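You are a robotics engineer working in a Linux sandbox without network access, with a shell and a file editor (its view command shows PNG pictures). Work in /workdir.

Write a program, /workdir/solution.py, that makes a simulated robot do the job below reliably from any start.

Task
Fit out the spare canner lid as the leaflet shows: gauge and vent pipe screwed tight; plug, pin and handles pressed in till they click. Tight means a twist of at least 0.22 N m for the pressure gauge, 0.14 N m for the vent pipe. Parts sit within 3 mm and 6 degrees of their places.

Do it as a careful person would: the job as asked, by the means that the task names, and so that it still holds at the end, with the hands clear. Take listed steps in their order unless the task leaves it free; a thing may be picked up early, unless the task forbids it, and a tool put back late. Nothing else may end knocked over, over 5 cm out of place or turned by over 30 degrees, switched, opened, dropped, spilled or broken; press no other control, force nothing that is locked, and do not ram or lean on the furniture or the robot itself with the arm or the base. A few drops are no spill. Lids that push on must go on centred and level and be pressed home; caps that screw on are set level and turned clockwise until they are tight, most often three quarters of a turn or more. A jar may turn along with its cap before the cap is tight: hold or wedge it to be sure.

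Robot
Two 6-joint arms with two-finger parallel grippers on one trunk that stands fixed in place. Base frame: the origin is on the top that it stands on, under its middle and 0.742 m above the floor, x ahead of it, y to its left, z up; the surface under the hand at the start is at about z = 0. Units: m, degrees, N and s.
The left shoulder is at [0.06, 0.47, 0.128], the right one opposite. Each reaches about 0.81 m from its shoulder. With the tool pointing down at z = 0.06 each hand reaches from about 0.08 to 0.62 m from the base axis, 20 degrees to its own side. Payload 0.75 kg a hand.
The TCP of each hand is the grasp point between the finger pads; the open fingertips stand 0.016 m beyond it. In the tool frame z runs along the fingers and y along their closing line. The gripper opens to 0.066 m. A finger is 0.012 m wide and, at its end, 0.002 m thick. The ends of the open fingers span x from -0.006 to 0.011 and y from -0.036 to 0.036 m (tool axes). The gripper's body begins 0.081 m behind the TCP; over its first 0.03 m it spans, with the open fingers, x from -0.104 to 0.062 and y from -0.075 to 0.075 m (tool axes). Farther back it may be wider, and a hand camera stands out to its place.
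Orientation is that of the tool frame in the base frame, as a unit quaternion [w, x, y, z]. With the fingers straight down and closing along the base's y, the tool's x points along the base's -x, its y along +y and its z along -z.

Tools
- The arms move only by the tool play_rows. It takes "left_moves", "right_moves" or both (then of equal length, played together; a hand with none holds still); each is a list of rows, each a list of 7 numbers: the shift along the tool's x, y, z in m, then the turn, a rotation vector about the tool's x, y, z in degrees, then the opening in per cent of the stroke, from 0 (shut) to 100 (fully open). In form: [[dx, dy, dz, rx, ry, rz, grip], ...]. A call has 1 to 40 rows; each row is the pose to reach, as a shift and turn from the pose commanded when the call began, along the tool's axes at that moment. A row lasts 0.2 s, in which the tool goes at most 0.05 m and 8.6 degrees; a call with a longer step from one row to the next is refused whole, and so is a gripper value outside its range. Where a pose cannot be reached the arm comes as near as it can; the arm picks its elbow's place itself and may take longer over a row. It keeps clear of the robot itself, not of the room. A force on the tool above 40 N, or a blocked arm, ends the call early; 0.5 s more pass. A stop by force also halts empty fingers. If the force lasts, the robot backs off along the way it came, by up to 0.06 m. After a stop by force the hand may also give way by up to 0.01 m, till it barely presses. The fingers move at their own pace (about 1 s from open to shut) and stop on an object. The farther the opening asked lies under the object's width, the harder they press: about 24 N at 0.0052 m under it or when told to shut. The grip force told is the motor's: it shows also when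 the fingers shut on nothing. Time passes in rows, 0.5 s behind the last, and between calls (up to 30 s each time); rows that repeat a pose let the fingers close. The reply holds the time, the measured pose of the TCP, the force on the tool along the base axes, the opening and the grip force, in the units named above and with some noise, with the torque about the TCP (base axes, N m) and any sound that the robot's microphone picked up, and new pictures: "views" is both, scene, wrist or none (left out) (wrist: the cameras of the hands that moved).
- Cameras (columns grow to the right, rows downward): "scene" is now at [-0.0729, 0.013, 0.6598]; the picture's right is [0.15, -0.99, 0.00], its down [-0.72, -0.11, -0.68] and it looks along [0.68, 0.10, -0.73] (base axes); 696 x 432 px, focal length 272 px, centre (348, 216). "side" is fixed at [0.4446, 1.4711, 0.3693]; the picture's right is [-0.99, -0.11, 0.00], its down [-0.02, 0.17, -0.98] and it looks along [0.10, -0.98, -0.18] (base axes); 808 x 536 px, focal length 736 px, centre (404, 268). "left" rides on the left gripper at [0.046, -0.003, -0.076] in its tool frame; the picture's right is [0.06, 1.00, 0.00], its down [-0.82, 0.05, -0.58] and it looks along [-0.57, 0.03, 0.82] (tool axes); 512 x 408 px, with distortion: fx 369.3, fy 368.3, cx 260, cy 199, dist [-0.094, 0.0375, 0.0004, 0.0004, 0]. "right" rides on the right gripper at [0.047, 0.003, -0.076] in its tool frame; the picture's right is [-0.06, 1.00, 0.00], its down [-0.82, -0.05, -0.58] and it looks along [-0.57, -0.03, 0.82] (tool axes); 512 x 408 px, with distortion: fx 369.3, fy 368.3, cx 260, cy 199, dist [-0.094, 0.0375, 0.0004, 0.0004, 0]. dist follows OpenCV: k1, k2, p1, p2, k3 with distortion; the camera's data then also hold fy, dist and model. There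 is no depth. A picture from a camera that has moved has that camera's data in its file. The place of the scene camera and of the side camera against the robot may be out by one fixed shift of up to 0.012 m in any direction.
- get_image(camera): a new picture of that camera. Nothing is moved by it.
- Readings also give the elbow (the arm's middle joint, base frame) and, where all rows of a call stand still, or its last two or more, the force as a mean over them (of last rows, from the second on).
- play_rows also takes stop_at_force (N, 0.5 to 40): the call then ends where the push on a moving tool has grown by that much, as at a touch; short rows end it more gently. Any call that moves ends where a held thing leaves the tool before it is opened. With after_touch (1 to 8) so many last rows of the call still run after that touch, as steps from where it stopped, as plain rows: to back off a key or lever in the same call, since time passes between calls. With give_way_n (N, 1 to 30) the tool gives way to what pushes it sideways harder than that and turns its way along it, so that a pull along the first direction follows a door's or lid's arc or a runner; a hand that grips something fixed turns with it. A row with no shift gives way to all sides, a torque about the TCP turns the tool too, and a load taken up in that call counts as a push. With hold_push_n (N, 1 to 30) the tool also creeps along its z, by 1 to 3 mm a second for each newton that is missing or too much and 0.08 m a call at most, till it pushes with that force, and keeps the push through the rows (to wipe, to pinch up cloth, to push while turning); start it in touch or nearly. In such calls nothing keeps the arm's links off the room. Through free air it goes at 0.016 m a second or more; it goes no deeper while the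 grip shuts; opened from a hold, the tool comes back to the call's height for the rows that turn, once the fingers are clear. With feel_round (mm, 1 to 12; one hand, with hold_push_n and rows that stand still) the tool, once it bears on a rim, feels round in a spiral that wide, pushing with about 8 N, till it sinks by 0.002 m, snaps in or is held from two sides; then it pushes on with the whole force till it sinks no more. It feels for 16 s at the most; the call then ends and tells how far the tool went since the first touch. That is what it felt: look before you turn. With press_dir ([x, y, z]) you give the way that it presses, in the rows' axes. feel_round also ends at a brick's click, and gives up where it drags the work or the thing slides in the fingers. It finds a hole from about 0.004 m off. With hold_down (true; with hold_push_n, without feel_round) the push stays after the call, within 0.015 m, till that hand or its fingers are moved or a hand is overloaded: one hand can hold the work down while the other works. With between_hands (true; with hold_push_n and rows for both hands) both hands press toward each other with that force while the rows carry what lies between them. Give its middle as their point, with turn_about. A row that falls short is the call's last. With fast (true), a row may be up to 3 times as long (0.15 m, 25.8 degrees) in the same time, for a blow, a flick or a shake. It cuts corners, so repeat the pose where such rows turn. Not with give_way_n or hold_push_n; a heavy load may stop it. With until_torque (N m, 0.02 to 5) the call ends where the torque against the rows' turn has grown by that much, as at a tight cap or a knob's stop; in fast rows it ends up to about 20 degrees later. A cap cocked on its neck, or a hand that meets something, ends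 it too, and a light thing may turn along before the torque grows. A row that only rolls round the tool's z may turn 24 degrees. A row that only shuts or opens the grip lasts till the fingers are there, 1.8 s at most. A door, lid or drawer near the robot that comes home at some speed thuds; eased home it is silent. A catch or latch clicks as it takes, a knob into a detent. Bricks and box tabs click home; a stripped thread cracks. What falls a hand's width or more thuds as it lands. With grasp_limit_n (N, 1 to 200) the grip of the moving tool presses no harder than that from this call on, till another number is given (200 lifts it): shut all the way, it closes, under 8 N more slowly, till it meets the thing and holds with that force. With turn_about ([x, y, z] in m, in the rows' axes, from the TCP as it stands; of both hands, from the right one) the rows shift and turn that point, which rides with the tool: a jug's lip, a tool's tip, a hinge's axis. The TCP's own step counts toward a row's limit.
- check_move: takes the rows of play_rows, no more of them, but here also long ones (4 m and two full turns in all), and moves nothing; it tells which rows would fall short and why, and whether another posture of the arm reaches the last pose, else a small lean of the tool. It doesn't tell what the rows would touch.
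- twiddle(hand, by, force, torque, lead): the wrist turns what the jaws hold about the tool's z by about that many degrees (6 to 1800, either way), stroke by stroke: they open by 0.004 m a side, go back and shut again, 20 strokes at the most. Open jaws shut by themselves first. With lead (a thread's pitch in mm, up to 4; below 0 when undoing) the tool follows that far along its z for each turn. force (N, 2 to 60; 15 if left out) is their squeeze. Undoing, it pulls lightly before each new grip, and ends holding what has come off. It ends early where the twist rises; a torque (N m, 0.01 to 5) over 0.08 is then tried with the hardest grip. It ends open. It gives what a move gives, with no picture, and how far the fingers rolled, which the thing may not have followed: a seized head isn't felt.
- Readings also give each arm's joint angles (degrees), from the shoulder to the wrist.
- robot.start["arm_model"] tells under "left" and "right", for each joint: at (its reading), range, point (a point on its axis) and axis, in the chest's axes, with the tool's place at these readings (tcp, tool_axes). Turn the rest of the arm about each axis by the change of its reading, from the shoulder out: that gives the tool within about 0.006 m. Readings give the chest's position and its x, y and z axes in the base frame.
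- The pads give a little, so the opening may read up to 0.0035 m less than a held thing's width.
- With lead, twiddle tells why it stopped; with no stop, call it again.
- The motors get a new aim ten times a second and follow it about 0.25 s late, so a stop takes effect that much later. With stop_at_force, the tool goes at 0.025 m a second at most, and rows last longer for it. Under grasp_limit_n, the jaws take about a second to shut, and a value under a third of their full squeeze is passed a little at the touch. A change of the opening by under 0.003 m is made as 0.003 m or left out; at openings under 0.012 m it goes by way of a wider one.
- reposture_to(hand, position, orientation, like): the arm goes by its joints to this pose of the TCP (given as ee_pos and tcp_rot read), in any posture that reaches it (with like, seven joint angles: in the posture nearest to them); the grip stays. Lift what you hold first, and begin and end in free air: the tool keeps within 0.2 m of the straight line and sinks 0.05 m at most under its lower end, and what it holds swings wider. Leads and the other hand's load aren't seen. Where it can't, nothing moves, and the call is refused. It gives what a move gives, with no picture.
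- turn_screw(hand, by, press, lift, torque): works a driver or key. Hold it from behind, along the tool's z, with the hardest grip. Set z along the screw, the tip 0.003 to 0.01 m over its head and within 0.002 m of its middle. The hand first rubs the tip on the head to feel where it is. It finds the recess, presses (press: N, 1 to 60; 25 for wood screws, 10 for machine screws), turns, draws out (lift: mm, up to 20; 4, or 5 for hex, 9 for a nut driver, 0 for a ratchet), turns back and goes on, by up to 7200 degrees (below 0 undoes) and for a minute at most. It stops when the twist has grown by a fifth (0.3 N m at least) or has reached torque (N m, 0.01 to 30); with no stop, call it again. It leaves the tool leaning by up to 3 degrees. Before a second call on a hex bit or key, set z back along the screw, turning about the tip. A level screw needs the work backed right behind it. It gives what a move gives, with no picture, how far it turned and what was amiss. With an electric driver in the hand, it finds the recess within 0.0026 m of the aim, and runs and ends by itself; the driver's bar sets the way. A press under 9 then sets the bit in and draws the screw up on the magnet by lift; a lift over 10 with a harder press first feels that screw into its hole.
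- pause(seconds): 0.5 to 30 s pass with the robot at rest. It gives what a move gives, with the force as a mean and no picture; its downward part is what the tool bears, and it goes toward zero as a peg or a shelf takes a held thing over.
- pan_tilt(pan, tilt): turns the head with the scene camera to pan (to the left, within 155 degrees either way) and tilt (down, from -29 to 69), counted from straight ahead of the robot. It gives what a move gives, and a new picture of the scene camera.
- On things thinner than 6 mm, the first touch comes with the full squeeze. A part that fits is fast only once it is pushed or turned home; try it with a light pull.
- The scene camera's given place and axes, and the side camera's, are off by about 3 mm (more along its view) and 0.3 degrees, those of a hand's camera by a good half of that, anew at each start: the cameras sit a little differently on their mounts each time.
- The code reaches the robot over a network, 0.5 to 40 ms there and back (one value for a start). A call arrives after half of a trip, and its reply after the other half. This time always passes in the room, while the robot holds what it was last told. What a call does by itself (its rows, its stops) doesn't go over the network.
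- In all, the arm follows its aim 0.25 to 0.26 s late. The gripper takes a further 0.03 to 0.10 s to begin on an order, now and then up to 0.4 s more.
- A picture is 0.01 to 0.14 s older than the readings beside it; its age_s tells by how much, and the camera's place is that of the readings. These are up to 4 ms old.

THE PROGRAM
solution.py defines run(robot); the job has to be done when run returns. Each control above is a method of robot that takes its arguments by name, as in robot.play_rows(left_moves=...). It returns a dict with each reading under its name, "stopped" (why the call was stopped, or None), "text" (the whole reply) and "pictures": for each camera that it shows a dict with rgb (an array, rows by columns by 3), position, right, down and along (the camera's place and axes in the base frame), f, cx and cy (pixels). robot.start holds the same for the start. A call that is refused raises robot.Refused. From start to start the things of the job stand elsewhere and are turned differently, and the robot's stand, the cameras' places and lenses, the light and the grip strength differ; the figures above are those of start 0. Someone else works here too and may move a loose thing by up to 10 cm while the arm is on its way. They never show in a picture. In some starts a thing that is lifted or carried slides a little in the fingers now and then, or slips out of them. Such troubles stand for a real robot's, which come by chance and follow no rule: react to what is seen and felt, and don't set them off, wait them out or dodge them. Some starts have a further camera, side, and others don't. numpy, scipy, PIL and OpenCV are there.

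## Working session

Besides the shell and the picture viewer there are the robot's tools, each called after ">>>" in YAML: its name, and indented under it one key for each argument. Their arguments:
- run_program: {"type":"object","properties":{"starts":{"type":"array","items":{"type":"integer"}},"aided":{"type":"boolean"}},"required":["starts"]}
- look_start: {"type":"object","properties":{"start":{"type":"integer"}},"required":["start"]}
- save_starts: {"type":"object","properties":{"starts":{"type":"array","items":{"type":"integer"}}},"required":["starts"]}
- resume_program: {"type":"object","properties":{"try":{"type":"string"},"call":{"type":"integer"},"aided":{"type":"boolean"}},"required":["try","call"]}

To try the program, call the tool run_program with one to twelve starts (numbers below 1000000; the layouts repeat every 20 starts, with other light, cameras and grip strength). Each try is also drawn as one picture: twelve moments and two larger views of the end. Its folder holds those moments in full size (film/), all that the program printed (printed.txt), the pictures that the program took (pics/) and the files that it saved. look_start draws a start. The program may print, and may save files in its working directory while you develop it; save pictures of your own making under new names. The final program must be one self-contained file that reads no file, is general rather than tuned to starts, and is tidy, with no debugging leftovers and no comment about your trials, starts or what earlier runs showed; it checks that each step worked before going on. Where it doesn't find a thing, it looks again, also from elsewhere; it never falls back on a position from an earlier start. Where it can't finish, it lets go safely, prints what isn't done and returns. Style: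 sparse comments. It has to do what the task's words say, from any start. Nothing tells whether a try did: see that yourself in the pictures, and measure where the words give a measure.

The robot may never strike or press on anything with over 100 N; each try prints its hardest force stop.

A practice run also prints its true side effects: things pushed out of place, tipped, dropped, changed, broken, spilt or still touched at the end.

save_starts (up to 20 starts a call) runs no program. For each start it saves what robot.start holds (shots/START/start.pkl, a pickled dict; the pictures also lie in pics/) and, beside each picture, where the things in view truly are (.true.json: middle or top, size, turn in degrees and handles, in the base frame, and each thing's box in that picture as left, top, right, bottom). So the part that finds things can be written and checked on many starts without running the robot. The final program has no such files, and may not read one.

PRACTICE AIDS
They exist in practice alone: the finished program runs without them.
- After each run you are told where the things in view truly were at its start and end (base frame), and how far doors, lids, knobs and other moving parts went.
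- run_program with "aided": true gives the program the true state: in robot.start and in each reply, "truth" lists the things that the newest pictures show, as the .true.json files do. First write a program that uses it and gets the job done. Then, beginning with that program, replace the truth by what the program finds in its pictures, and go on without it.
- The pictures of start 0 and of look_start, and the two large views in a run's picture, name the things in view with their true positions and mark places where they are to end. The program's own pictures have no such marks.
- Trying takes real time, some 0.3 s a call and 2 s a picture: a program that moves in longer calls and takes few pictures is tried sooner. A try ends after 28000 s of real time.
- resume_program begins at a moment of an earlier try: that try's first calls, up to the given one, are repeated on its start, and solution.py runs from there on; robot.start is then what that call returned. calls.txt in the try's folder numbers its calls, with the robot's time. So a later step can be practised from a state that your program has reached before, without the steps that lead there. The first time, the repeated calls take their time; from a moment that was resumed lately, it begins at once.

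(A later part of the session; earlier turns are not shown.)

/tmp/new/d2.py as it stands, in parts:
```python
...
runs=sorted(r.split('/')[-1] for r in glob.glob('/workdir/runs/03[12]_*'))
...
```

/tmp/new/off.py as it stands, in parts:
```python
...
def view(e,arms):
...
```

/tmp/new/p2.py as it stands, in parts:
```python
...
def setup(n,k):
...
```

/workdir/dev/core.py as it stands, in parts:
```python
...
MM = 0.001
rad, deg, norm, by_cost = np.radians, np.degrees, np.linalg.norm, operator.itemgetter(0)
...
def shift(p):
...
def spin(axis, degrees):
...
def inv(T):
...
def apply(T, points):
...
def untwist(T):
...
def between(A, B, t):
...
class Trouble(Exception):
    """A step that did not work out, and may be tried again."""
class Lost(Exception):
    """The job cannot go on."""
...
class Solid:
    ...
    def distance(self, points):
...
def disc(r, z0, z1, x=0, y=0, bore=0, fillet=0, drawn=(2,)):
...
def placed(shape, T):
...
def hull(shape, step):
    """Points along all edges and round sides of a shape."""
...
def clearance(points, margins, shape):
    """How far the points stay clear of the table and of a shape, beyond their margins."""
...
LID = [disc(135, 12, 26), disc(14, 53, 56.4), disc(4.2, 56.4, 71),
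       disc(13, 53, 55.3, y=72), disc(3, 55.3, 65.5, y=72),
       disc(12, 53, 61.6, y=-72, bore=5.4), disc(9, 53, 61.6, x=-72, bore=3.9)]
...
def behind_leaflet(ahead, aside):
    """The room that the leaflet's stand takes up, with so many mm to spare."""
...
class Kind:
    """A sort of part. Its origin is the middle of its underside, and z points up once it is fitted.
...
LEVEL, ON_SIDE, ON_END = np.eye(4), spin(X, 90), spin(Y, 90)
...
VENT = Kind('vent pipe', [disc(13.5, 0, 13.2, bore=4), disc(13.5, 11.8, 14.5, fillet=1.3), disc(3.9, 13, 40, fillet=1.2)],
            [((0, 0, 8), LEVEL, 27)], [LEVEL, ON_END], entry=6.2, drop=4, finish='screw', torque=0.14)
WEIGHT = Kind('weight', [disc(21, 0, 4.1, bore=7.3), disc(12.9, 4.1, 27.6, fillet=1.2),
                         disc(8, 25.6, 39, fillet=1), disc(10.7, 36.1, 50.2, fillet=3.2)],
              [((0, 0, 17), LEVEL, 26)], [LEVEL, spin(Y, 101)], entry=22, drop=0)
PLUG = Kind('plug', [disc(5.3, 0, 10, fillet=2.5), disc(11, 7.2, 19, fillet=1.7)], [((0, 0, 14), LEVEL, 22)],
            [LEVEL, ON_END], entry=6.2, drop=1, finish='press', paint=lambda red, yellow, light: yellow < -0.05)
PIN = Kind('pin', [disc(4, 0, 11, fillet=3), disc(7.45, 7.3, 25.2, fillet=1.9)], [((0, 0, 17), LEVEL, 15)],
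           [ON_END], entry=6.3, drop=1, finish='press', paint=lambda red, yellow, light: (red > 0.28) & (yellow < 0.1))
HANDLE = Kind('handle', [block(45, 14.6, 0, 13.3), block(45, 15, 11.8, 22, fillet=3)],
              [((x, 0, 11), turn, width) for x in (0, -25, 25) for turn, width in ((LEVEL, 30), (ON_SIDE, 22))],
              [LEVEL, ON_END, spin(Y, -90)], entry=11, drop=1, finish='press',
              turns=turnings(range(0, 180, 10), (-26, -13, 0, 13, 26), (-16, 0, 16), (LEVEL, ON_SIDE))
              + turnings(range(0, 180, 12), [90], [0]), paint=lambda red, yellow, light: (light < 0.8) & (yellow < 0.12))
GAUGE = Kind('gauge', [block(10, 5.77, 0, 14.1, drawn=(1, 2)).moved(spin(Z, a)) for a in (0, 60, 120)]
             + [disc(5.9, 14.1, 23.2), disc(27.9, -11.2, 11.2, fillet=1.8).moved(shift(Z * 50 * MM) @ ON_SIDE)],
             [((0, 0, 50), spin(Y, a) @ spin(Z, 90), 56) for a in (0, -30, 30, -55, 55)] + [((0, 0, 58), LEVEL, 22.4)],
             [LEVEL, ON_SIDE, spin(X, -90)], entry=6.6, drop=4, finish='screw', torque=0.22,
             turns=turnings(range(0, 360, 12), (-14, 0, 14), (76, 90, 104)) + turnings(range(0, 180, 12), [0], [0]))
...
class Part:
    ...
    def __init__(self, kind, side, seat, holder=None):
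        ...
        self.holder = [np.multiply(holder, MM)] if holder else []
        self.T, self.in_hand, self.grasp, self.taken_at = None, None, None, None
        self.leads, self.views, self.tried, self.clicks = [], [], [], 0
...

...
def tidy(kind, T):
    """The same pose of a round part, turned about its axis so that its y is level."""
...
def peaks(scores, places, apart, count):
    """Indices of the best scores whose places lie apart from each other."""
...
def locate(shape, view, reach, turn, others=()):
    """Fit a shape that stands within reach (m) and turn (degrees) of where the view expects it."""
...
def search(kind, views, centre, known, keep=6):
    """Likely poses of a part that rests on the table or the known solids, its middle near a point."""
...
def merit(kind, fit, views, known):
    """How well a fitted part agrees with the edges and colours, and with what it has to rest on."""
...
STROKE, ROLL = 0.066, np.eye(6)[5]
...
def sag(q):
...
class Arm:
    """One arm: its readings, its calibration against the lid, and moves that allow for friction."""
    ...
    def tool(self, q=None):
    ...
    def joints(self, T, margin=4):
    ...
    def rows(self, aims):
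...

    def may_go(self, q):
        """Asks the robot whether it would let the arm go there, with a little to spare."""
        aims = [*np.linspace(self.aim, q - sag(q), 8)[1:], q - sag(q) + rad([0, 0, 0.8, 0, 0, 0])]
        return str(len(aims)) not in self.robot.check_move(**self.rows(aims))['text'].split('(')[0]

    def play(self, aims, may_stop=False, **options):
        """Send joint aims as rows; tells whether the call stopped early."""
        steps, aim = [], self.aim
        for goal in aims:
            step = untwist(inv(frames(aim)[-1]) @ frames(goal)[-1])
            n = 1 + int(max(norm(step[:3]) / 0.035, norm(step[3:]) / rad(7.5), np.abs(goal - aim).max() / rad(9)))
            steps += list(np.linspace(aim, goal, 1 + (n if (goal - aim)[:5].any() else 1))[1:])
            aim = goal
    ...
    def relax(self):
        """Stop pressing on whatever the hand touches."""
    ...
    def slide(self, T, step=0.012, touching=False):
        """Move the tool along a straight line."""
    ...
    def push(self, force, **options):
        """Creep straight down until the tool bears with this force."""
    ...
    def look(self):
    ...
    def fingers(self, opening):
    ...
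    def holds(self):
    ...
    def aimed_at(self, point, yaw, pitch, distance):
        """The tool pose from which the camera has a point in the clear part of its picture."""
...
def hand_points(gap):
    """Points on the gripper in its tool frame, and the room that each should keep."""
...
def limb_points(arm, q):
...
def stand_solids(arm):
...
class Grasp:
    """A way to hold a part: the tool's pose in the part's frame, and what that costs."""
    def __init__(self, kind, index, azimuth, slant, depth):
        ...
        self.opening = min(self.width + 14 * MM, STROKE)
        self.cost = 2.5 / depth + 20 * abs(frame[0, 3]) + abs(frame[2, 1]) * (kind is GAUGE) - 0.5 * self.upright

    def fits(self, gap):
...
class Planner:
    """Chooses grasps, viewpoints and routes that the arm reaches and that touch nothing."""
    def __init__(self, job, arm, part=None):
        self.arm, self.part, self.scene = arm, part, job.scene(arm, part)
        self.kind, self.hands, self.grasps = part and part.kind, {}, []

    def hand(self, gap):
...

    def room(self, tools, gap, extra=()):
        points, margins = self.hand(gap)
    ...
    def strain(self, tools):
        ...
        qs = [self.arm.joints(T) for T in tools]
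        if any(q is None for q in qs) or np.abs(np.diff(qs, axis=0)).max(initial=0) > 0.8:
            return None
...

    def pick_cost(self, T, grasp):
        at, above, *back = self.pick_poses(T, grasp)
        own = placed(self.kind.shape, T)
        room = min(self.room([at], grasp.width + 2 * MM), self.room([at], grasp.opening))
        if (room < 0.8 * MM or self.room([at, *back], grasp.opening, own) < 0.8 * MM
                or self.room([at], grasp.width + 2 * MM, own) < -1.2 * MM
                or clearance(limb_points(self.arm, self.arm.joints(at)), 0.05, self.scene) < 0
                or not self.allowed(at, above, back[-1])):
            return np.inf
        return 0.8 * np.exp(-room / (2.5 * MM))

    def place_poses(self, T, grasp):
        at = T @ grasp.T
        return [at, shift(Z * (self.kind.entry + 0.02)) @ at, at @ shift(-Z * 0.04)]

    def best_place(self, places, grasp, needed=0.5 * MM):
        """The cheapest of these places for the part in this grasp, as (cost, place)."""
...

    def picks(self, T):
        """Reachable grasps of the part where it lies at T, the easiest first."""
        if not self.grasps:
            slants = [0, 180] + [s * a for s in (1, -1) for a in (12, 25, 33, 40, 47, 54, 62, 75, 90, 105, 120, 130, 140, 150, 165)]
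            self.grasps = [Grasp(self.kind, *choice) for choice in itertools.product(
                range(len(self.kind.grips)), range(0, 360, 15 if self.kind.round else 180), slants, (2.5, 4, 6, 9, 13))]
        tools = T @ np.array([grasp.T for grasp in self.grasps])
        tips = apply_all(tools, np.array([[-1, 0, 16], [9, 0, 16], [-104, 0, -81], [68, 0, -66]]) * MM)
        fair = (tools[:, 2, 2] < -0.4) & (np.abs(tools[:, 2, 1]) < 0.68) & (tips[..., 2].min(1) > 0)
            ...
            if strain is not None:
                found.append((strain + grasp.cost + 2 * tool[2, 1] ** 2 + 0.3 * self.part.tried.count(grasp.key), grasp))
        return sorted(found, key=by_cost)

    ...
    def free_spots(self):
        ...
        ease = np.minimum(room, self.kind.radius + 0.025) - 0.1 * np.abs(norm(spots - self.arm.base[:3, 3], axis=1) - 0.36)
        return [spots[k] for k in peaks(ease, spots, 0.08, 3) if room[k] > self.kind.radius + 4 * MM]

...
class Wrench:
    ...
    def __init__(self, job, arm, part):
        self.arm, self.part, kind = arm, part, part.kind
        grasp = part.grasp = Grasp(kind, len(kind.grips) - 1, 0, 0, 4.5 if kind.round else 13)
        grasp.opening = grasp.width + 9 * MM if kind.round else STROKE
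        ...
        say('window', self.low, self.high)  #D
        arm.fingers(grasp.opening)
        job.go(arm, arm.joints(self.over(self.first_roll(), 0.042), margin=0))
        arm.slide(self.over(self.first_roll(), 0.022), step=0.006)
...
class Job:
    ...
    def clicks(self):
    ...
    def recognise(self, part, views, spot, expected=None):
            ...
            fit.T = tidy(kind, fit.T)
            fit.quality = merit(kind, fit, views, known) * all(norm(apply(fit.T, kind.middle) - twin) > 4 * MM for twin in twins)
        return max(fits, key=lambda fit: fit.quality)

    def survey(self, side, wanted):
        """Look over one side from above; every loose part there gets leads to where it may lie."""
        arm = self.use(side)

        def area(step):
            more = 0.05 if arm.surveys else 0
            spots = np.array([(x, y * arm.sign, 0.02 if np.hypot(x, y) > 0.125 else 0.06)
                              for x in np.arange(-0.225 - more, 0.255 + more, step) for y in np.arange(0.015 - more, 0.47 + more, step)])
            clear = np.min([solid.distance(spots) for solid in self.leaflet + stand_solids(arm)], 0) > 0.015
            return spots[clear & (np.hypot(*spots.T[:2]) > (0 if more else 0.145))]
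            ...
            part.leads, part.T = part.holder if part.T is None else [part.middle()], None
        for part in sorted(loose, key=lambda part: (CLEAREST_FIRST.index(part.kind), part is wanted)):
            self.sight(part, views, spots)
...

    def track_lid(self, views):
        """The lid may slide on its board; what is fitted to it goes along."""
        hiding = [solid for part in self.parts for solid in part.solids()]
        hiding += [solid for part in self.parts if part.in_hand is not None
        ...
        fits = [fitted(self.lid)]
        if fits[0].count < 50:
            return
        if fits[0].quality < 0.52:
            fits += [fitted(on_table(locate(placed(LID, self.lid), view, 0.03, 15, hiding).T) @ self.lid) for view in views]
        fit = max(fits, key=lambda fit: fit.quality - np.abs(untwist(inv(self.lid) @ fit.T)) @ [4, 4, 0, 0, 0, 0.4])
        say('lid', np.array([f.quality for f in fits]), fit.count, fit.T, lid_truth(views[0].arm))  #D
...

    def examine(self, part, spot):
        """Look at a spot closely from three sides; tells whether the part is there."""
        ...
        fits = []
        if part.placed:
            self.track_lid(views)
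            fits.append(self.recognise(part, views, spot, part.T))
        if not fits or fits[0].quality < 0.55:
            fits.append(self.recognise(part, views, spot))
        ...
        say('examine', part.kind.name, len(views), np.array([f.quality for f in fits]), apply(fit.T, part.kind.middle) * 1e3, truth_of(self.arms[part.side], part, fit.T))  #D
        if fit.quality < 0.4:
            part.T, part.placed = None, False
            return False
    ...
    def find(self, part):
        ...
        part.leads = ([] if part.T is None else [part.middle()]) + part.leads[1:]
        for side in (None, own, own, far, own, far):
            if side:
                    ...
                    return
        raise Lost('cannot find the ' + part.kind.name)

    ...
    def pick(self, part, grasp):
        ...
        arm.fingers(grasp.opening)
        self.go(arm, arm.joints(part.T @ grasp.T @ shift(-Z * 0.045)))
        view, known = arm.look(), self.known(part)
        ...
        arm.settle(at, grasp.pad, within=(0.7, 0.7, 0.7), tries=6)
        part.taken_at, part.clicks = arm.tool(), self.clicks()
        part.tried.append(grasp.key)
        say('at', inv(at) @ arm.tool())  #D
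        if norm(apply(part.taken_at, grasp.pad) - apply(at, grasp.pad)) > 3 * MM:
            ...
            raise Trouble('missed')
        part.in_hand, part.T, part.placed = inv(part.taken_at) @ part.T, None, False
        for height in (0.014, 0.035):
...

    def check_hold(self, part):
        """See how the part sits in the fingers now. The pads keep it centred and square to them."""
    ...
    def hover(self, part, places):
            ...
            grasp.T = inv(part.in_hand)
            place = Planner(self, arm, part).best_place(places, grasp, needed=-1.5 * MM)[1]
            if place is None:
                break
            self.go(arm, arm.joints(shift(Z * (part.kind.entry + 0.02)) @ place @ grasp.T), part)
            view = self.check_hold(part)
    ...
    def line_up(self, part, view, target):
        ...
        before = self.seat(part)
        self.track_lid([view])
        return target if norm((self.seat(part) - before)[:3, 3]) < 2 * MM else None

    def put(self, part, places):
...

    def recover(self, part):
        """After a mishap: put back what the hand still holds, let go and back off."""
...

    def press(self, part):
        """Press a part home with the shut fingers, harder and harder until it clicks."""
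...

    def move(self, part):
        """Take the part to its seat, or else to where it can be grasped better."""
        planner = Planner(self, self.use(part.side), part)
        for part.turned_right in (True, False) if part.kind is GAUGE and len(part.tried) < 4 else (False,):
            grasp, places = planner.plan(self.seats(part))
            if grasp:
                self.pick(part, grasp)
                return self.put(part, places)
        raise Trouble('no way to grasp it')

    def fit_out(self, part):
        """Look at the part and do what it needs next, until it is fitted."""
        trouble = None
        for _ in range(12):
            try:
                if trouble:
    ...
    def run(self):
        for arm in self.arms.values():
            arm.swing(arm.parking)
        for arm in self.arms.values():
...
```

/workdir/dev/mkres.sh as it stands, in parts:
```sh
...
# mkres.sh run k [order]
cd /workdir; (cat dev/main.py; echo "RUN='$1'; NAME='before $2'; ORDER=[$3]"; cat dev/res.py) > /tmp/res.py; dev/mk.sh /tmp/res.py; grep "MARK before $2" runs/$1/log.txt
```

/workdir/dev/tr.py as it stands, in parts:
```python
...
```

```bash
cd /workdir/dev; python3 tr.py 039_start63 1117 1127 | cut -c1-200; python3 tr.py 039_start63 1139 1146 | cut -c1-200;  cd ..; grep -h -A1 settled runs/039_start*/log.txt | grep -B1 "  to " | grep -v "^--" | sed 's/.*settled/S/; s/.*  to [-0-9.]*/T/' | tr -d '[]' | paste - - | awk '{printf "%.1f ", sqrt(($9-$2)^2+($10-$3)^2)}' | fold -w 200
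```

```text
1117 l n 5 daim  -0.18   1.40   1.64  -0.44  -1.23  -0.00 |dq  -0.26   1.11   1.32  -0.35  -1.69  -0.28 |lead  -0.54   0.32   0.18  -0.00   0.34  -0.15 |p   -1.5   70.4   87.8 F    0.4    0.0    1.7 2
1118 l n 2 daim   0.07  -0.17  -0.13   0.64   0.04   0.69 |dq  -0.01   0.05   0.07   0.50   0.21   0.17 |lead  -0.47   0.10  -0.01   0.13   0.16   0.37 |p   -0.6   72.1   87.1 F    0.4   -0.4    0.2 2
1119 l n 2 daim   0.05  -0.12  -0.80  -0.32   0.03  -0.57 |dq  -0.00   0.02  -0.21  -0.13  -0.04  -0.06 |lead  -0.42  -0.04  -0.61  -0.06   0.22  -0.13 |p   -0.5   70.8   87.9 F   -1.8    3.8   -1.4 2
1120 l n 2 daim   0.43   0.67  -0.22  -0.16   0.29   0.76 |dq  -0.03   0.08  -0.01  -0.28  -0.09   0.58 |lead   0.04   0.55  -0.81   0.06   0.61   0.04 |p   -1.4   70.0   87.4 F   -1.1    2.5    0.5 2
1121 l n 2 daim  -0.07   0.19   0.13   0.65  -0.04  -1.07 |dq  -0.02   0.44  -0.07   0.70   0.49  -0.94 |lead  -0.00   0.30  -0.62   0.01   0.08  -0.08 |p   -0.1   72.4   84.3 F   -2.3    5.6   -0.7 2
1122 l n 2 daim  -0.05  -1.16   0.09  -0.45  -0.47   0.72 |dq   0.06   0.00  -0.07  -0.26  -0.38   0.32 |lead  -0.11  -0.86  -0.46  -0.18  -0.01   0.32 |p    0.2   70.7   84.7 F    0.9   -1.1   -2.6 2
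1123 l n 2 daim  -0.03  -0.10   0.06  -0.08   0.28   0.04 |dq   0.03  -0.15   0.02  -0.06  -0.19   0.05 |lead  -0.17  -0.82  -0.41  -0.19   0.46   0.32 |p    0.5   70.1   85.7 F    2.1   -4.8   -2.0 2
1124 l n 2 daim  -0.02   0.14   0.04  -0.08   0.22   0.04 |dq  -0.08  -0.03  -0.01  -0.08   0.54   0.30 |lead  -0.11  -0.65  -0.37  -0.19   0.13   0.06 |p   -1.1   71.4   86.0 F    0.7   -0.7   -1.9 2
1125 l n 2 daim  -0.02   0.10   0.03   0.40  -0.39  -0.81 |dq   0.01  -0.02   0.04   0.11  -0.37  -0.38 |lead  -0.14  -0.54  -0.37   0.09   0.11  -0.37 |p   -0.2   70.6   85.9 F    1.2   -1.6   -1.5 2
1126 l n 3 daim   0.31   1.09   0.81  -0.56  -0.51   0.83 |dq   0.00   0.25   0.04  -0.45  -0.30   0.11 |lead   0.16   0.31   0.40  -0.02  -0.10   0.35 |p   -1.2   69.4   83.8 F   -1.6   -0.1    3.9 2
1127 l n 3 daim   0.00   0.25   0.34   0.00  -0.59  -0.01 |dq   0.00  -0.06   0.12  -0.03  -0.22   0.08 |lead   0.16   0.61   0.63   0.02  -0.47   0.26 |p   -1.2   69.2   83.7 F    0.4   -1.2   11.1 2
1139 l n 2 daim  -0.26   1.21   0.45   0.09  -0.35  -0.18 |dq  -0.03   0.01   0.17   0.11  -0.53  -0.01 |lead   0.13   0.42   0.21   0.47   0.06  -0.40 |p    0.5   70.4   86.7 F    0.4   -0.8    2.5 2
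1140 l n 2 daim   0.07   0.17  -0.13  -0.38   0.34  -0.05 |dq   0.03   0.42  -0.02  -0.08   0.52  -0.41 |lead   0.17   0.18   0.10   0.17  -0.12  -0.03 |p   -0.4   72.2   83.5 F   -0.9    1.8    1.4 2
1141 l n 2 daim   0.05  -1.18  -0.09  -0.06  -0.46   0.89 |dq  -0.03  -0.09   0.09  -0.15  -0.63   0.70 |lead   0.25  -0.91  -0.08   0.26   0.05   0.15 |p   -0.4   70.3   83.8 F    2.9   -4.3   -1.5 2
1142 l n 2 daim   0.03  -0.13  -0.06   0.39   0.33  -0.80 |dq   0.03   0.01  -0.06   0.18   0.43  -0.30 |lead   0.25  -1.05  -0.09   0.47  -0.06  -0.35 |p   -0.1   71.7   84.0 F    1.6   -2.0   -2.5 2
1143 l n 2 daim   0.02  -0.11  -0.04  -0.35  -0.34   0.08 |dq  -0.03  -0.09   0.10   0.00  -0.01  -0.03 |lead   0.31  -1.07  -0.23   0.12  -0.39  -0.24 |p   -0.5   72.0   84.2 F    0.6   -0.2   -2.3 2
1144 l n 2 daim   0.02  -0.08  -0.03   0.04  -0.24  -0.13 |dq   0.06  -0.07  -0.01  -0.09  -0.40  -0.16 |lead   0.27  -1.07  -0.25   0.25  -0.23  -0.20 |p    0.2   70.7   84.8 F    0.6    0.2   -2.7 2
1145 l n 3 daim  -0.25   1.33   0.56   0.36  -0.33   0.46 |dq  -0.01   0.06   0.08   0.01  -0.55  -0.00 |lead   0.02   0.22   0.23   0.60  -0.00   0.26 |p    0.8   69.4   84.1 F    0.3    0.2    1.4 2
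1146 l n 3 daim  -0.00   0.26   0.34  -0.00  -0.59  -0.02 |dq  -0.09   0.03   0.09   0.15  -0.31  -0.15 |lead   0.11   0.45   0.48   0.44  -0.28   0.39 |p    0.8   68.8   83.5 F    0.2   -1.1    7.5 2
3.7 0.9 2.8 0.3 0.7 2.5 0.4 0.3 1.1 0.8 0.2 1.8 1.7 0.7 3.8 0.6 0.7 0.6 0.8 0.3 0.4 1.2 0.4 0.4 0.8 0.2 0.8 1.7 1.6 1.4 0.4 1.3 0.8 1.3 2.8 3.5 0.5 1.1 0.9 1.0 1.9 1.1 0.4 1.3 0.2 1.5 1.0 1.5 1.4 0.9 
0.5 0.2 2.8 0.5 1.4 0.4 1.8 2.4 0.8 1.0 1.1 0.6 0.4 0.4 2.2 0.8 0.5 1.6 1.7 0.6 0.9 0.9 2.2 0.6 0.2 0.8 0.3 1.2 2.3 0.3 1.3 2.1 1.4 0.7 0.5 3.7 1.0 1.3 1.3 2.0 0.5 1.7 0.6 1.1 0.3 1.8 0.8 1.2 2.3 1.8 
0.5 1.3 0.9 1.1 0.7 0.9 1.0 1.1 0.2 1.4 0.3 2.3 0.8 0.6 0.5 0.4 1.1 0.2 0.4 1.9 0.5 2.2 0.3 0.4 1.4 1.7 0.6 1.4 1.3 0.7 1.2 1.3 0.8 1.8 1.1 0.6 0.7 0.8 
```

```bash
cd /workdir; python3 - <<'E'
import re,glob,collections,numpy as np
T=collections.defaultdict(list);F=collections.defaultdict(list)
for f in glob.glob('runs/03[5-9]_*/log.txt'):
    for l in open(f):
        m=re.search(r'examine ([a-z ]+) (\d) \(([^)]*)\) \(([^)]*)\) true-est \(([^)]*)\)',l)
        if m:
            q=max(map(float,m[3].split())); e=np.linalg.norm(list(map(float,m[5].split())))
            (T if e<8 else F)[m[1]].append((q,m[2]))
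for k in T: print(k,len(T[k]),[q for q,_ in sorted(T[k])[:7]],'<3 views',[x for x in T[k] if x[1]!='3'],'| false',sorted(F[k])[-6:])
E
```

```text
washer 24 [0.73, 0.73, 0.74, 0.75, 0.76, 0.77, 0.79] <3 views [] | false []
gauge 54 [0.58, 0.59, 0.64, 0.66, 0.67, 0.67, 0.67] <3 views [] | false [(0.23, '3')]
vent pipe 39 [0.59, 0.6, 0.6, 0.61, 0.61, 0.62, 0.62] <3 views [] | false [(0.27, '3')]
weight 24 [0.65, 0.66, 0.66, 0.67, 0.68, 0.68, 0.7] <3 views [] | false [(0.25, '3'), (0.27, '3'), (0.28, '3'), (0.28, '3'), (0.32, '3'), (0.32, '3')]
ring 40 [0.67, 0.67, 0.68, 0.68, 0.68, 0.7, 0.72] <3 views [] | false []
plug 24 [0.82, 0.83, 0.87, 0.87, 0.88, 0.88, 0.89] <3 views [] | false [(0.0, '3'), (0.04, '3'), (0.31, '3')]
pin 29 [0.81, 0.82, 0.83, 0.83, 0.84, 0.84, 0.85] <3 views [] | false [(0.0, '3'), (0.0, '3'), (0.05, '3'), (0.12, '3'), (0.26, '3')]
handle 72 [0.59, 0.6, 0.66, 0.67, 0.67, 0.67, 0.67] <3 views [] | false [(0.1, '3'), (0.46, '2')]
```

```bash
cd /workdir; grep -H -E " lid \(" runs/03[3-9]_*/log.txt | python3 -c "
import sys,re,collections
mx=collections.defaultdict(float); qs=[]
for l in sys.stdin:
    m=re.search(r'lid \(([^)]*)\) (\d+).*true \((-?\d+) (-?\d+)\) (-?\d+)',l)
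    if m:
        mx[l.split('/')[1]]=max(mx[l.split('/')[1]],abs(complex(int(m[3]),int(m[4])))); qs.append((max(map(float,m[1].split())),int(m[2]),l.split('/')[1]))
print({k:round(v) for k,v in mx.items() if v>2.9},len(mx)); print(sorted(qs)[:14])
"; grep -h -E " aside " runs/039_*/log.txt | awk '{print $3,$4}' | sort -n | head -8 | tr '\n' ';'; cat dev/p1.py dev/p3.py; ls /tmp/close*
```

```text
{'039_start65': 434} 12
[(0.06, 507, '039_start65'), (0.08, 523, '039_start65'), (0.1, 483, '039_start65'), (0.11, 84, '039_start65'), (0.11, 339, '039_start65'), (0.11, 486, '039_start65'), (0.12, 214, '039_start65'), (0.12, 470, '039_start65'), (0.12, 478, '039_start65'), (0.12, 481, '039_start65'), (0.13, 475, '039_start65'), (0.13, 484, '039_start65'), (0.13, 484, '039_start65'), (0.14, 291, '039_start65')]
0.00 0;0.00 0;0.00 0;0.00 0;0.00 0;0.00 0;0.00 0;0.00 0;from off import *
import core
from d2 import runs
OUT={**pickle.load(open('/tmp/close0.pkl','rb')),**pickle.load(open('/tmp/close1.pkl','rb'))}
msg=[]; core.say=lambda *a: msg.append(a)
for run in runs[int(sys.argv[1])::2]:
    d,arms=load(run); job=Job(Fake(d['start'])); job.arms=arms; line=run[9:];t0=time.time(); del d
    for a in arms.values(): a.q=a.parking
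    for k,p in enumerate(job.parts):
        if (run,k) in OUT:
            p.T=OUT[run,k][0]
            if p.kind is HANDLE and p.T[2,2]<-.5: p.T=p.T@shift(2*p.kind.middle)@spin(X,180)
            p.T=tidy(p.kind,p.T)
        else: p.T=shift(p.holder[0]-p.kind.middle)
    for p in job.parts:
        a=arms[p.side]; a.q=a.parking; seats=[shift(Z*p.kind.drop)@job.seat(p)@spin(Z,y) for y in range(0,360,180 if p.kind is HANDLE else 15)]
        line+=' |'+p.kind.name[:2]
        for step in range(3):
            try: g,places=Planner(job,a,p).plan(seats)
            except Trouble: line+=' NONE'; break
            c,place=Planner(job,a,p).best_place(places,g); a.gap=g.opening
            r1=Planner(job,a).route(a.joints(p.T@g.T@shift(-Z*.045))); a.q=a.joints(shift(Z*.035)@p.T@g.T); a.gap=g.width
            r2=Planner(job,a,p).route(a.joints(shift(Z*(p.kind.entry+.02))@place@g.T),apply(inv(g.T),p.kind.hull[::3]))
            line+=' %.1f:%d%s%s'%(msg[-1][2],g.key[1],'' if r1 else 'R1','' if r2 else 'R2'); p.T=tidy(p.kind,place); a.q=a.parking
            if places is seats: break
        p.T=job.seat(p)@spin(Z,-90*(p.kind is GAUGE))
    print(line,'%.0fs'%(time.time()-t0),flush=True)
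from off import *
import core
from d2 import runs
from p2 import setup
msg=[]; core.say=lambda *a: msg.append(a)
for run in runs[int(sys.argv[1])::2]:
    line=run[9:]; t0=time.time()
    for flip in (0,180):
        d,job,p,a,seats=setup(int(run[9:]),1); p.T=p.T@spin(Z,flip); p.turned_right=True; line+=' |'
        lf=[t for e in d['log'] if e.get('truth') for t in e['truth'] if 'leaf' in t['name']][0]; lid=np.array([t['centre'] for t in d['start']['truth'] if t['name']=='spare canner lid'][0])
        job.leaflet=placed(behind_leaflet(6,8),shift((np.array(lf['centre'])-lid)*[1,1,0])@spin(Z,lf['yaw']%180-90)@shift((-.2865,-.22,0)))
        for step in range(3):
            seats=job.seats(p); g,places=Planner(job,a,p).plan(seats)
            if g is None: line+=' NONE'; break
            c,place=Planner(job,a,p).best_place(places or seats,g); a.gap=g.opening
            r1=Planner(job,a).route(a.joints(p.T@g.T@shift(-Z*.045))); a.q=a.joints(shift(Z*.035)@p.T@g.T); a.gap=g.width
            r2=Planner(job,a,p).route(a.joints(shift(Z*(p.kind.entry+.02))@place@g.T),apply(inv(g.T),p.kind.hull[::3]))
            line+=' %.1f:%s%s%s%s'%(msg[-1][2],g.key,'' if not places else 'UP' if place[2,2]>.9 else 'LIE','' if r1 else 'R1','' if r2 else 'R2'); p.T=tidy(p.kind,place); a.q=a.parking
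            if not places: break
    print(line,'%.0fs'%(time.time()-t0),flush=True)
/tmp/close0.pkl
/tmp/close1.pkl
```

```bash
cd /workdir; cp -r src /tmp/src_039; PYTHONPATH=dev python3 - <<'E'
from ed import *
# ---- shapes
sub('b',"""            [((0, 0, 8), LEVEL, 27)], [LEVEL, ON_END], entry=6.2, drop=4, finish='screw', torque=0.14)""",
"""            [((0, 0, 8), LEVEL, 27), ((0, 0, 20), ON_SIDE, 40)], [LEVEL, ON_END],
            entry=6.2, drop=4, finish='screw', torque=0.14)""")
sub('b',"""[((0, 0, 17), LEVEL, 26)], [LEVEL, spin(Y, 101)]""","""[((0, 0, 17), LEVEL, 26), ((0, 0, 25.1), ON_SIDE, 50.2)], [LEVEL, spin(Y, 101)]""")
cut('b',"PLUG = Kind(","HANDLE = Kind(","""PLUG = Kind('plug', [disc(5.3, 0, 10, fillet=2.5), disc(11, 7.2, 19, fillet=1.7)],
            [((0, 0, 14), LEVEL, 22), ((0, 0, 9.5), ON_SIDE, 19)], [LEVEL, ON_END],
            entry=6.2, drop=1, finish='press', paint=lambda red, yellow, light: yellow < -0.05)
PIN = Kind('pin', [disc(4, 0, 11, fillet=3), disc(7.45, 7.3, 25.2, fillet=1.9)],
           [((0, 0, 17), LEVEL, 15), ((0, 0, 12.6), ON_SIDE, 25.2)], [ON_END],
           entry=6.3, drop=1, finish='press', paint=lambda red, yellow, light: (red > 0.28) & (yellow < 0.1))
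""")
sub('b',"""[((0, 0, 50), spin(Y, a) @ spin(Z, 90), 56) for a in (0, -30, 30, -55, 55)] + [((0, 0, 58), LEVEL, 22.4)],""",
"""[((0, 0, 58), LEVEL, 22.4)] + [((0, 0, 50), spin(Y, a) @ spin(Z, 90), 56) for a in (0, -30, 30, -55, 55)],""")
sub('b',"self.T, self.in_hand, self.grasp, self.taken_at = None, None, None, None","self.T = self.in_hand = self.grasp = self.taken_at = self.taken_from = None")
# ---- arm
cut('d',"    def may_go(self, q):","    def play(","""    def may_go(self, q):
        \"\"\"Asks the robot whether it would let the arm go there, with a little to spare.\"\"\"
        aims = [*np.linspace(self.aim, q - sag(q), 8)[1:], q - sag(q) + rad([0, 0, 0.8, 0, 0, 0])]
        (name, rows), = self.rows(aims).items()
        for before, row in zip(rows, rows[1:]):
            if norm(np.subtract(row, before)[3:6]) > 180:
                row[3:6] = np.multiply(row[3:6], 1 - 360 / norm(row[3:6])).tolist()
        text = self.robot.check_move(**{name: rows})['text']
        note('may', q=q, side=self.side, text=text)  #D
        return str(len(rows)) not in text.split('(')[0]

""")
# ---- planning
sub('e',"""        self.cost = 2.5 / depth + 20 * abs(frame[0, 3]) + abs(frame[2, 1]) * (kind is GAUGE) - 0.5 * self.upright
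""","""        askew = abs(frame[2, 1]) * (kind is not HANDLE) * (1 + kind.round)
        self.cost = 2.5 / depth + 20 * abs(frame[0, 3]) + askew - 0.5 * self.upright
""")
sub('e',"self.kind, self.hands, self.grasps = part and part.kind, {}, []","self.kind, self.hands, self.grasps, self.pick_costs = part and part.kind, {}, [], {}")
cut('e',"    def room(self, tools, gap, extra=()):","        if any(q is None for q in qs)","""    def room(self, tools, gap, extra=(), care=1):
        points, margins = self.hand(gap)
        return clearance(np.array([apply(T, points) for T in tools]), care * margins, self.scene + list(extra))

    def allowed(self, *tools, ask=True):
        \"\"\"Close to its own body the robot refuses some poses.\"\"\"
        points, stand = self.hand(STROKE)[0], stand_solids(self.arm)
        return all(min(solid.distance(apply(T, points)).min() for solid in stand) > (0.055 if ask else 0.04)
                   or ask and self.arm.may_go(self.arm.joints(T, margin=-9)) for T in tools)

    def strain(self, tools, margin=4):
        \"\"\"How awkward these tool poses are for the arm; None if it cannot take them one after another.\"\"\"
        qs = [self.arm.joints(T, margin) for T in tools]
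""")
cut('e',"    def pick_cost(self, T, grasp):","    def place_poses","""    def pick_cost(self, T, grasp):
        key = T.tobytes(), grasp
        if key not in self.pick_costs:
            at, above, *back = self.pick_poses(T, grasp)
            own = placed(self.kind.shape, T)
            room = min(self.room([at], grasp.width + 2 * MM), self.room([at], grasp.opening))
            fine = (room > 0.8 * MM and self.room([at, *back], grasp.opening, own) > 0.8 * MM
                    and self.room([at], grasp.width + 2 * MM, own) > -1.2 * MM
                    and clearance(limb_points(self.arm, self.arm.joints(at)), 0.05, self.scene) > 0
                    and self.allowed(at, above, back[-1], ask=T is self.part.T))
            self.pick_costs[key] = 0.8 * np.exp(-room / (2.5 * MM)) if fine else np.inf
        return self.pick_costs[key]

""")
cut('e',"    def best_place(","    def picks(","""    def best_place(self, places, grasp, held=False):
        \"\"\"The cheapest place for the part in this grasp, as (cost, place); until it is held, with room to spare.\"\"\"
        margin, care, needed = (1.5, 1, -1.5 * MM) if held else (4, 2, 0.5 * MM)
        options = [(self.strain(self.place_poses(T, grasp), margin), k) for k, T in enumerate(places)]
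        best = np.inf, None
        for strain, k in sorted(option for option in options if option[0] is not None):
            if strain >= best[0]:
                break
            at, above, back = self.place_poses(places[k], grasp)
            room = min(self.room([at, between(at, above, 0.5), above], grasp.width, care=care),
                       self.room([at, back], grasp.opening, care=care))
            cost = strain + 0.8 * np.exp(-max(room, needed) / (2.5 * MM))
            if room > needed and cost < best[0] and self.allowed(at, above, back):
                best = cost, places[k]
        return best

""")
cut('e',"        if not self.grasps:","        tools = T @ np.array","""        if not self.grasps:
            slants = [0, 180] + [s * a for s in (1, -1) for a in (12, 25, 33, 40, 47, 54, 62, 75, 90, 105, 120, 130, 140, 150, 165)]
            for index, (frame, _) in enumerate(self.kind.grips):
                azimuths = range(0, 360, 15 if self.kind.round and frame[2, 2] > 0.9 else 180)
                self.grasps += [Grasp(self.kind, index, *choice) for choice in itertools.product(azimuths, slants, (2.5, 4, 6, 9, 13))]
""")
sub('e',"""                found.append((strain + grasp.cost + 2 * tool[2, 1] ** 2 + 0.3 * self.part.tried.count(grasp.key), grasp))
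""","""                again = sum(np.exp(-norm((tool - tried) * [2, 2, 2, 50]) ** 2) for tried in self.part.tried)
                found.append((strain + grasp.cost + 2 * tool[2, 1] ** 2 + again, grasp))
""")
sub('e',"""        return [spots[k] for k in peaks(ease""","""        ease -= 0.3 * np.maximum(0.14 - np.min([solid.distance(spots) for solid in stand_solids(self.arm)], 0), 0)
        return [spots[k] for k in peaks(ease""")
# ---- job
sub('f',"Grasp(kind, len(kind.grips) - 1, 0, 0,","Grasp(kind, 0, 0, 0,")
sub('f',"""            fit.quality = merit(kind, fit, views, known) * all(norm(apply(fit.T, kind.middle) - twin) > 4 * MM for twin in twins)
""","""            middle = apply(fit.T, kind.middle)
            apart = [norm(middle - twin) for twin in twins] + [solid.distance(middle) for solid in self.leaflet]
            fit.quality = merit(kind, fit, views, known) * (min(apart) > 3.5 * MM)
""")
sub('f',"def survey(self, side, wanted):","def survey(self, side, wanted, more):")
sub('f',"""        arm = self.use(side)

        def area(step):
            more = 0.05 if arm.surveys else 0
            spots = np.array([(x, y * arm.sign, 0.02 if np.hypot(x, y) > 0.125 else 0.06)
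                              for x in np.arange(-0.225 - more, 0.255 + more, step) for y in np.arange(0.015 - more, 0.47 + more, step)])
""","""        arm = self.use(side)
        more = more if arm.surveys else 0

        def area(step):
            grid = itertools.product(np.arange(-0.225 - more, 0.255 + more, step), np.arange(0.015 - more, 0.47 + more, step))
            spots = np.array([(x, y * arm.sign, 0.02 if np.hypot(x, y) > 0.125 else 0.06) for x, y in grid])
""")
sub('f',"""        for part in sorted(loose, key=lambda part: (CLEAREST""","""        if wanted.tried:
            wanted.leads = wanted.leads + [apply(self.seat(wanted), wanted.kind.middle)]
        for part in sorted(loose, key=lambda part: (CLEAREST""")
cut('f',"    def track_lid(self, views):","        hiding = [solid","""    def track_lid(self, views, reach=0.03):
        \"\"\"The lid may slide on its board, and what is fitted to it goes along. Tells whether it was found.\"\"\"
""")
sub('f',"""        if fits[0].count < 50:
            return
""","""        if fits[0].count < 50:
            return True
""")
sub('f',"locate(placed(LID, self.lid), view, 0.03, 15, hiding)","locate(placed(LID, self.lid), view, reach, 15, hiding)")
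cut('f',"        fit = max(fits, key=lambda fit: fit.quality - np.abs(untwist(inv(self.lid)","    def examine(","""        fit = max(fits, key=lambda fit: fit.quality - np.abs(untwist(inv(self.lid) @ fit.T)) @ [1, 1, 0, 0, 0, 0.1] * 0.12 / reach)
        say('lid', np.array([f.quality for f in fits]), fit.count, fit.T, lid_truth(views[0].arm))  #D
        if fit.quality < 0.38 + 5 / (fit.count + 1):
            return False
        for part in self.parts:
            if part.done:
                part.T = fit.T @ inv(self.lid) @ part.T
        self.lid = fit.T
        return True

    def find_lid(self, arm, held=None):
        \"\"\"Look for the lid from farther off.\"\"\"
        for yaw in (-60, -100, -20):
            self.go(arm, arm.joints(arm.aimed_at(np.array([0, 0.04 * arm.sign, 0.04]), yaw * arm.sign, -5, 0.33)), held)
            if self.track_lid([arm.look()], 0.12):
                return
        raise Trouble('cannot find the lid')

""")
sub('f',"def examine(self, part, spot):","def examine(self, part, spot, least=0.42):")
sub('f',"""        if part.placed:
            self.track_lid(views)
""","""        if part.placed:
            if not self.track_lid(views):
                self.find_lid(self.arms[part.side])
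""")
sub('f',"""        if fit.quality < 0.4:
            part.T, part.placed""","""        if fit.quality < least:
            part.T, part.placed""")
cut('f',"        for side in (None, own, own, far, own, far):","        raise Lost('cannot find the ' ","""        for side, more in ((None, 0), (own, 0.05), (own, 0.05), (far, 0.05), (own, 0.15), (far, 0.15), (own, 0.1)):
            if side:
                self.survey(side, part, more)
            while part.leads:
                if self.examine(part, part.leads.pop(0), 0.42 if part.placed or more > 0.05 else 0.5):
                    part.leads = []
                    return
""")
cut('f',"        arm.fingers(grasp.opening)\n        self.go(arm, arm.joints(part.T @ grasp.T @ shift(-Z * 0.045)))","        self.go(arm, arm.joints(part.T @ grasp.T @ shift(-Z * 0.045)))","""        part.tried.append(part.T @ grasp.T)
        arm.fingers(grasp.opening)
""")
sub('f',"""        part.taken_at, part.clicks = arm.tool(), self.clicks()
        part.tried.append(grasp.key)
""","""        part.taken_at, part.taken_from, part.clicks = arm.tool(), part.T, self.clicks()
""")
cut('f',"        part.in_hand, part.T, part.placed = inv(part.taken_at) @ part.T, None, False","    def check_hold(","""        arm.slide(shift(Z * 0.014) @ part.taken_at, step=0.005)
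        if part.placed and (arm.tool() - part.taken_at)[2, 3] < 4 * MM:
            raise Trouble('it is stuck')
        arm.slide(shift(Z * 0.035) @ part.taken_at, step=0.005)
        gripped = inv(part.taken_at) @ part.T
        part.in_hand, part.T, part.placed = gripped, None, False
        self.check_hold(part)
        if norm((part.in_hand - gripped) @ grasp.frame[:, 3]) > 6.5 * MM:
            raise Trouble('it is sliding out of the fingers')

""")
sub('f',"best_place(places, grasp, needed=-1.5 * MM)[1]","best_place(places, grasp, held=True)[1]")
sub('f',"self.go(arm, arm.joints(shift(Z * (part.kind.entry + 0.02)) @ place @ grasp.T), part)","self.go(arm, arm.joints(shift(Z * (part.kind.entry + 0.02)) @ place @ grasp.T, margin=0), part)")
sub('f',"""        self.track_lid([view])
        return target if norm((self.seat(part) - before)[:3, 3]) < 2 * MM else None
""","""        if not self.track_lid([view]):
            self.find_lid(view.arm, part)
            return None
        return target if norm((self.seat(part) - before)[:3, 3]) < 2 * MM else None
""")
cut('f',"    def recover(self, part):","    def press(","""    def put_back(self, part):
        \"\"\"Take a held part back to where it came from, or else let it down where it is.\"\"\"
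        arm = self.arms[part.side]
        was, now = (apply(T, part.kind.hull)[:, 2].min() for T in (part.taken_from, part.taken_at @ part.in_hand))
        back = shift(Z * max(was - now, 0)) @ part.taken_at
        try:
            if norm((arm.tool() - back)[:2, 3]) > 0.01:
                arm.slide(shift(Z * 0.02) @ arm.tool(), step=0.005)
                self.go(arm, arm.joints(shift(Z * 0.035) @ back, margin=0), part)
            arm.slide(shift(Z * MM) @ back, step=0.003)
        except self.faults:
            for _ in range(3 * arm.holds()):
                arm.push(2)
        arm.relax()
        part.T = arm.tool() @ part.in_hand

    def recover(self, part):
        \"\"\"After a mishap: put back what the hand still holds, let go and back off.\"\"\"
        arm = self.arms[part.side]
        arm.relax()
        if part.in_hand is not None and arm.holds():
            self.put_back(part)
        part.in_hand = None
        if arm.holds() or Planner(self, arm).room([arm.tool()], STROKE) < 0.02:
            self.withdraw(arm, min(arm.gap + 12 * MM, STROKE) if arm.holds() else arm.opening)

""")
cut('f',"    def move(self, part):","    def fit_out(","""    def move(self, part):
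        \"\"\"Take the part to its seat, or else to where it can be grasped better.\"\"\"
        for side in (part.side, self.other(self.arms[part.side]).side):
            planner = Planner(self, self.use(side), part)
            for part.turned_right in (True, False) if part.kind is GAUGE and len(part.tried) < 7 else (False,):
                grasp, places = planner.plan(self.seats(part))
                if grasp:
                    part.side = side
                    self.pick(part, grasp)
                    return self.put(part, places)
        raise Trouble('no way to grasp it')

""")
sub('f',"for _ in range(12):\n            try:","for _ in range(16):\n            try:")
cut('f',"        for arm in self.arms.values():\n            for _ in range(3):",None,"""        for arm, attempt in itertools.product(self.arms.values(), range(3)):
            with contextlib.suppress(*self.faults):
                if arm.holds() or attempt and np.abs(arm.q - arm.parking).max() > rad(4):
                    arm.relax()
                    self.withdraw(arm, min(arm.gap + 12 * MM, STROKE))
                self.park(arm)
""")
sub('dev/main.py',"+650","+1300")
E
dev/mk.sh dev/main.py; cd dev; cat > p1.py <<'E'
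from off import *
import core
from d2 import runs
from p2 import setup
msg=[]; core.say=lambda *a: msg.append(a)
ASK=[0]; _m=Arm.may_go
def may(a,q):
    ASK[0]+=1; P=apply(a.tool(q),hand_points(STROKE)[0]); return min(s.distance(P).min() for s in stand_solids(a)[:3])>.026 and min(s.distance(P).min() for s in stand_solids(a)[3:])>.01
Arm.may_go=may
def leaf(job,d):
    lf=[t for e in d['log'] if e.get('truth') for t in e['truth'] if 'leaf' in t['name']][0]; lid=np.array([t['centre'] for t in d['start']['truth'] if t['name']=='spare canner lid'][0])
    job.leaflet=placed(behind_leaflet(6,8),shift((np.array(lf['centre'])-lid)*[1,1,0])@spin(Z,lf['yaw']%180-90)@shift((-.2865,-.22,0)))
def chain(job,p):
    a=job.arms[p.side]; line=''; p.turned_right=True; n0=ASK[0]
    for step in range(4):
        a.q=a.parking; seats=job.seats(p); g,places=Planner(job,a,p).plan(seats)
        if g is None: line+=' NONE'; break
        c,place=Planner(job,a,p).best_place(places or seats,g); a.gap=g.opening
        r1=Planner(job,a).route(a.joints(p.T@g.T@shift(-Z*.045))); a.q=a.joints(shift(Z*.035)@p.T@g.T); a.gap=g.width
        r2=Planner(job,a,p).route(a.joints(shift(Z*(p.kind.entry+.02))@place@g.T),apply(inv(g.T),p.kind.hull[::3]))
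        line+=' %.1f:%d,%d%s%s%s'%(msg[-1][2],*g.key[:2],'' if not places else 'U' if place[2,2]>.9 else 'L','' if r1 else 'R1','' if r2 else 'R2'); p.T=tidy(p.kind,place); a.q=a.parking
        if not places: break
    else: line+=' LOOP'
    return line+(' a%d'%(ASK[0]-n0) if ASK[0]-n0>20 else '')
if __name__=='__main__':
  for run in runs[int(sys.argv[1])::2]:
    t0=time.time(); d,job,*_=setup(int(run[9:]),0); leaf(job,d); line=run[9:]
    for p in job.parts:
        line+=' |'+p.kind.name[:2]+chain(job,p)
        p.T=job.seat(p)@spin(Z,-90*(p.kind is GAUGE)); p.done=True
    print(line,'%.0fs'%(time.time()-t0),flush=True)
E
export OMP_NUM_THREADS=1; (timeout 570 python3 p1.py 0 > /tmp/h0.txt 2>&1 &) ; timeout 570 python3 p1.py 1 > /tmp/h1.txt 2>&1; sleep 5; cat /tmp/h0.txt /tmp/h1.txt | sort -n
```

```text
21 |wa 0.6:1,0 |ga 4.6:1,75U -0.2:1,0 a252 |ve 2.9:0,-54 |we -0.1:0,0 |ri 0.5:0,0 |ri 0.8:0,0 |pl 0.3:0,0 |pi 3.8:0,-62 a93 |ha 1.4:2,-12 |ha NONE 91s
22 |wa 0.6:1,0 |ga 3.8:3,54 a325 |ve 3.4:0,62 |we -0.2:0,0 |ri 0.5:0,0 |ri 0.8:0,0 |pl 0.3:0,0 |pi 4.3:0,-62 a101 |ha 2.3:2,-12 |ha NONE a220 91s
23 |wa 0.6:1,0 |ga 3.9:3,-54 a254 |ve 0.5:0,0 |we -0.1:0,0 |ri 0.5:0,0 |ri 0.8:0,0 |pl 0.3:0,0 |pi 5.8:0,-90L 3.5:0,54 a217 |ha 1.2:2,-12 |ha 0.3:0,0 119s
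25 |wa 0.8:1,0 |ga 6.6:1,105L 4.5:1,-54U 0.4:0,12 a200 |ve 4.6:0,90L 2.6:0,47 |we -0.2:0,0 |ri 0.4:0,0 |ri 0.8:0,0 |pl 0.3:0,0 |pi 6.6:0,-90L 3.4:0,47 a178 |ha 1.7:2,-12 |ha 0.3:0,0 242s
26 |wa 0.6:1,0 |ga 4.9:1,-47U -0.1:1,0 a40 |ve 3.4:0,47 |we -0.2:0,0 |ri 0.5:0,0 |ri 0.8:0,0 |pl 0.3:0,0 |pi 8.4:1,90L 3.3:0,54 |ha 1.6:4,-12 |ha 0.4:0,0 159s
27 |wa 0.6:1,0 |ga 4.4:1,-54U -0.2:1,0 a46 |ve 4.9:0,105L 3.1:0,62 |we -0.2:0,0 |ri 0.4:0,0 |ri 0.8:0,0 |pl 0.3:0,0 |pi 3.3:0,-54 |ha 1.3:2,-12 |ha 0.4:0,0 119s
28 |wa 0.6:1,0 |ga 3.9:1,-47U -0.2:1,0 a103 |ve 2.6:0,54 |we 2.9:0,-54 |ri 0.5:0,0 |ri 0.8:0,0 |pl 0.3:0,0 |pi 3.2:0,54 a24 |ha 6.7:1,150L 2.5:0,-40 a30 |ha 0.2:0,0 119s
29 |wa 0.6:1,0 |ga 4.5:2,54U -0.3:0,0 a315 |ve 2.5:0,-54 |we 0.5:0,-12 a49 |ri 0.5:0,0 |ri 0.8:0,0 |pl 0.3:0,0 |pi 3.4:0,47 a107 |ha 1.3:2,-12 |ha 0.3:0,0 71s
30 |wa 0.6:1,0 |ga 4.0:1,-54U -0.3:1,0 a36 |ve 2.6:0,-47 |we -0.1:0,0 |ri 0.5:0,0 |ri 0.9:0,0 |pl 0.3:0,0 |pi 3.4:0,-62 |ha 1.2:2,-12 |ha 0.2:0,0 64s
31 |wa 0.6:1,0 |ga 7.0:4,-40U -0.2:0,0 |ve 2.7:0,-54 |we 2.9:0,62 |ri 0.5:0,0 |ri 0.8:0,0 |pl 0.3:0,0 |pi 3.3:0,54 |ha 1.3:4,-12 |ha 0.2:0,0 46s
```

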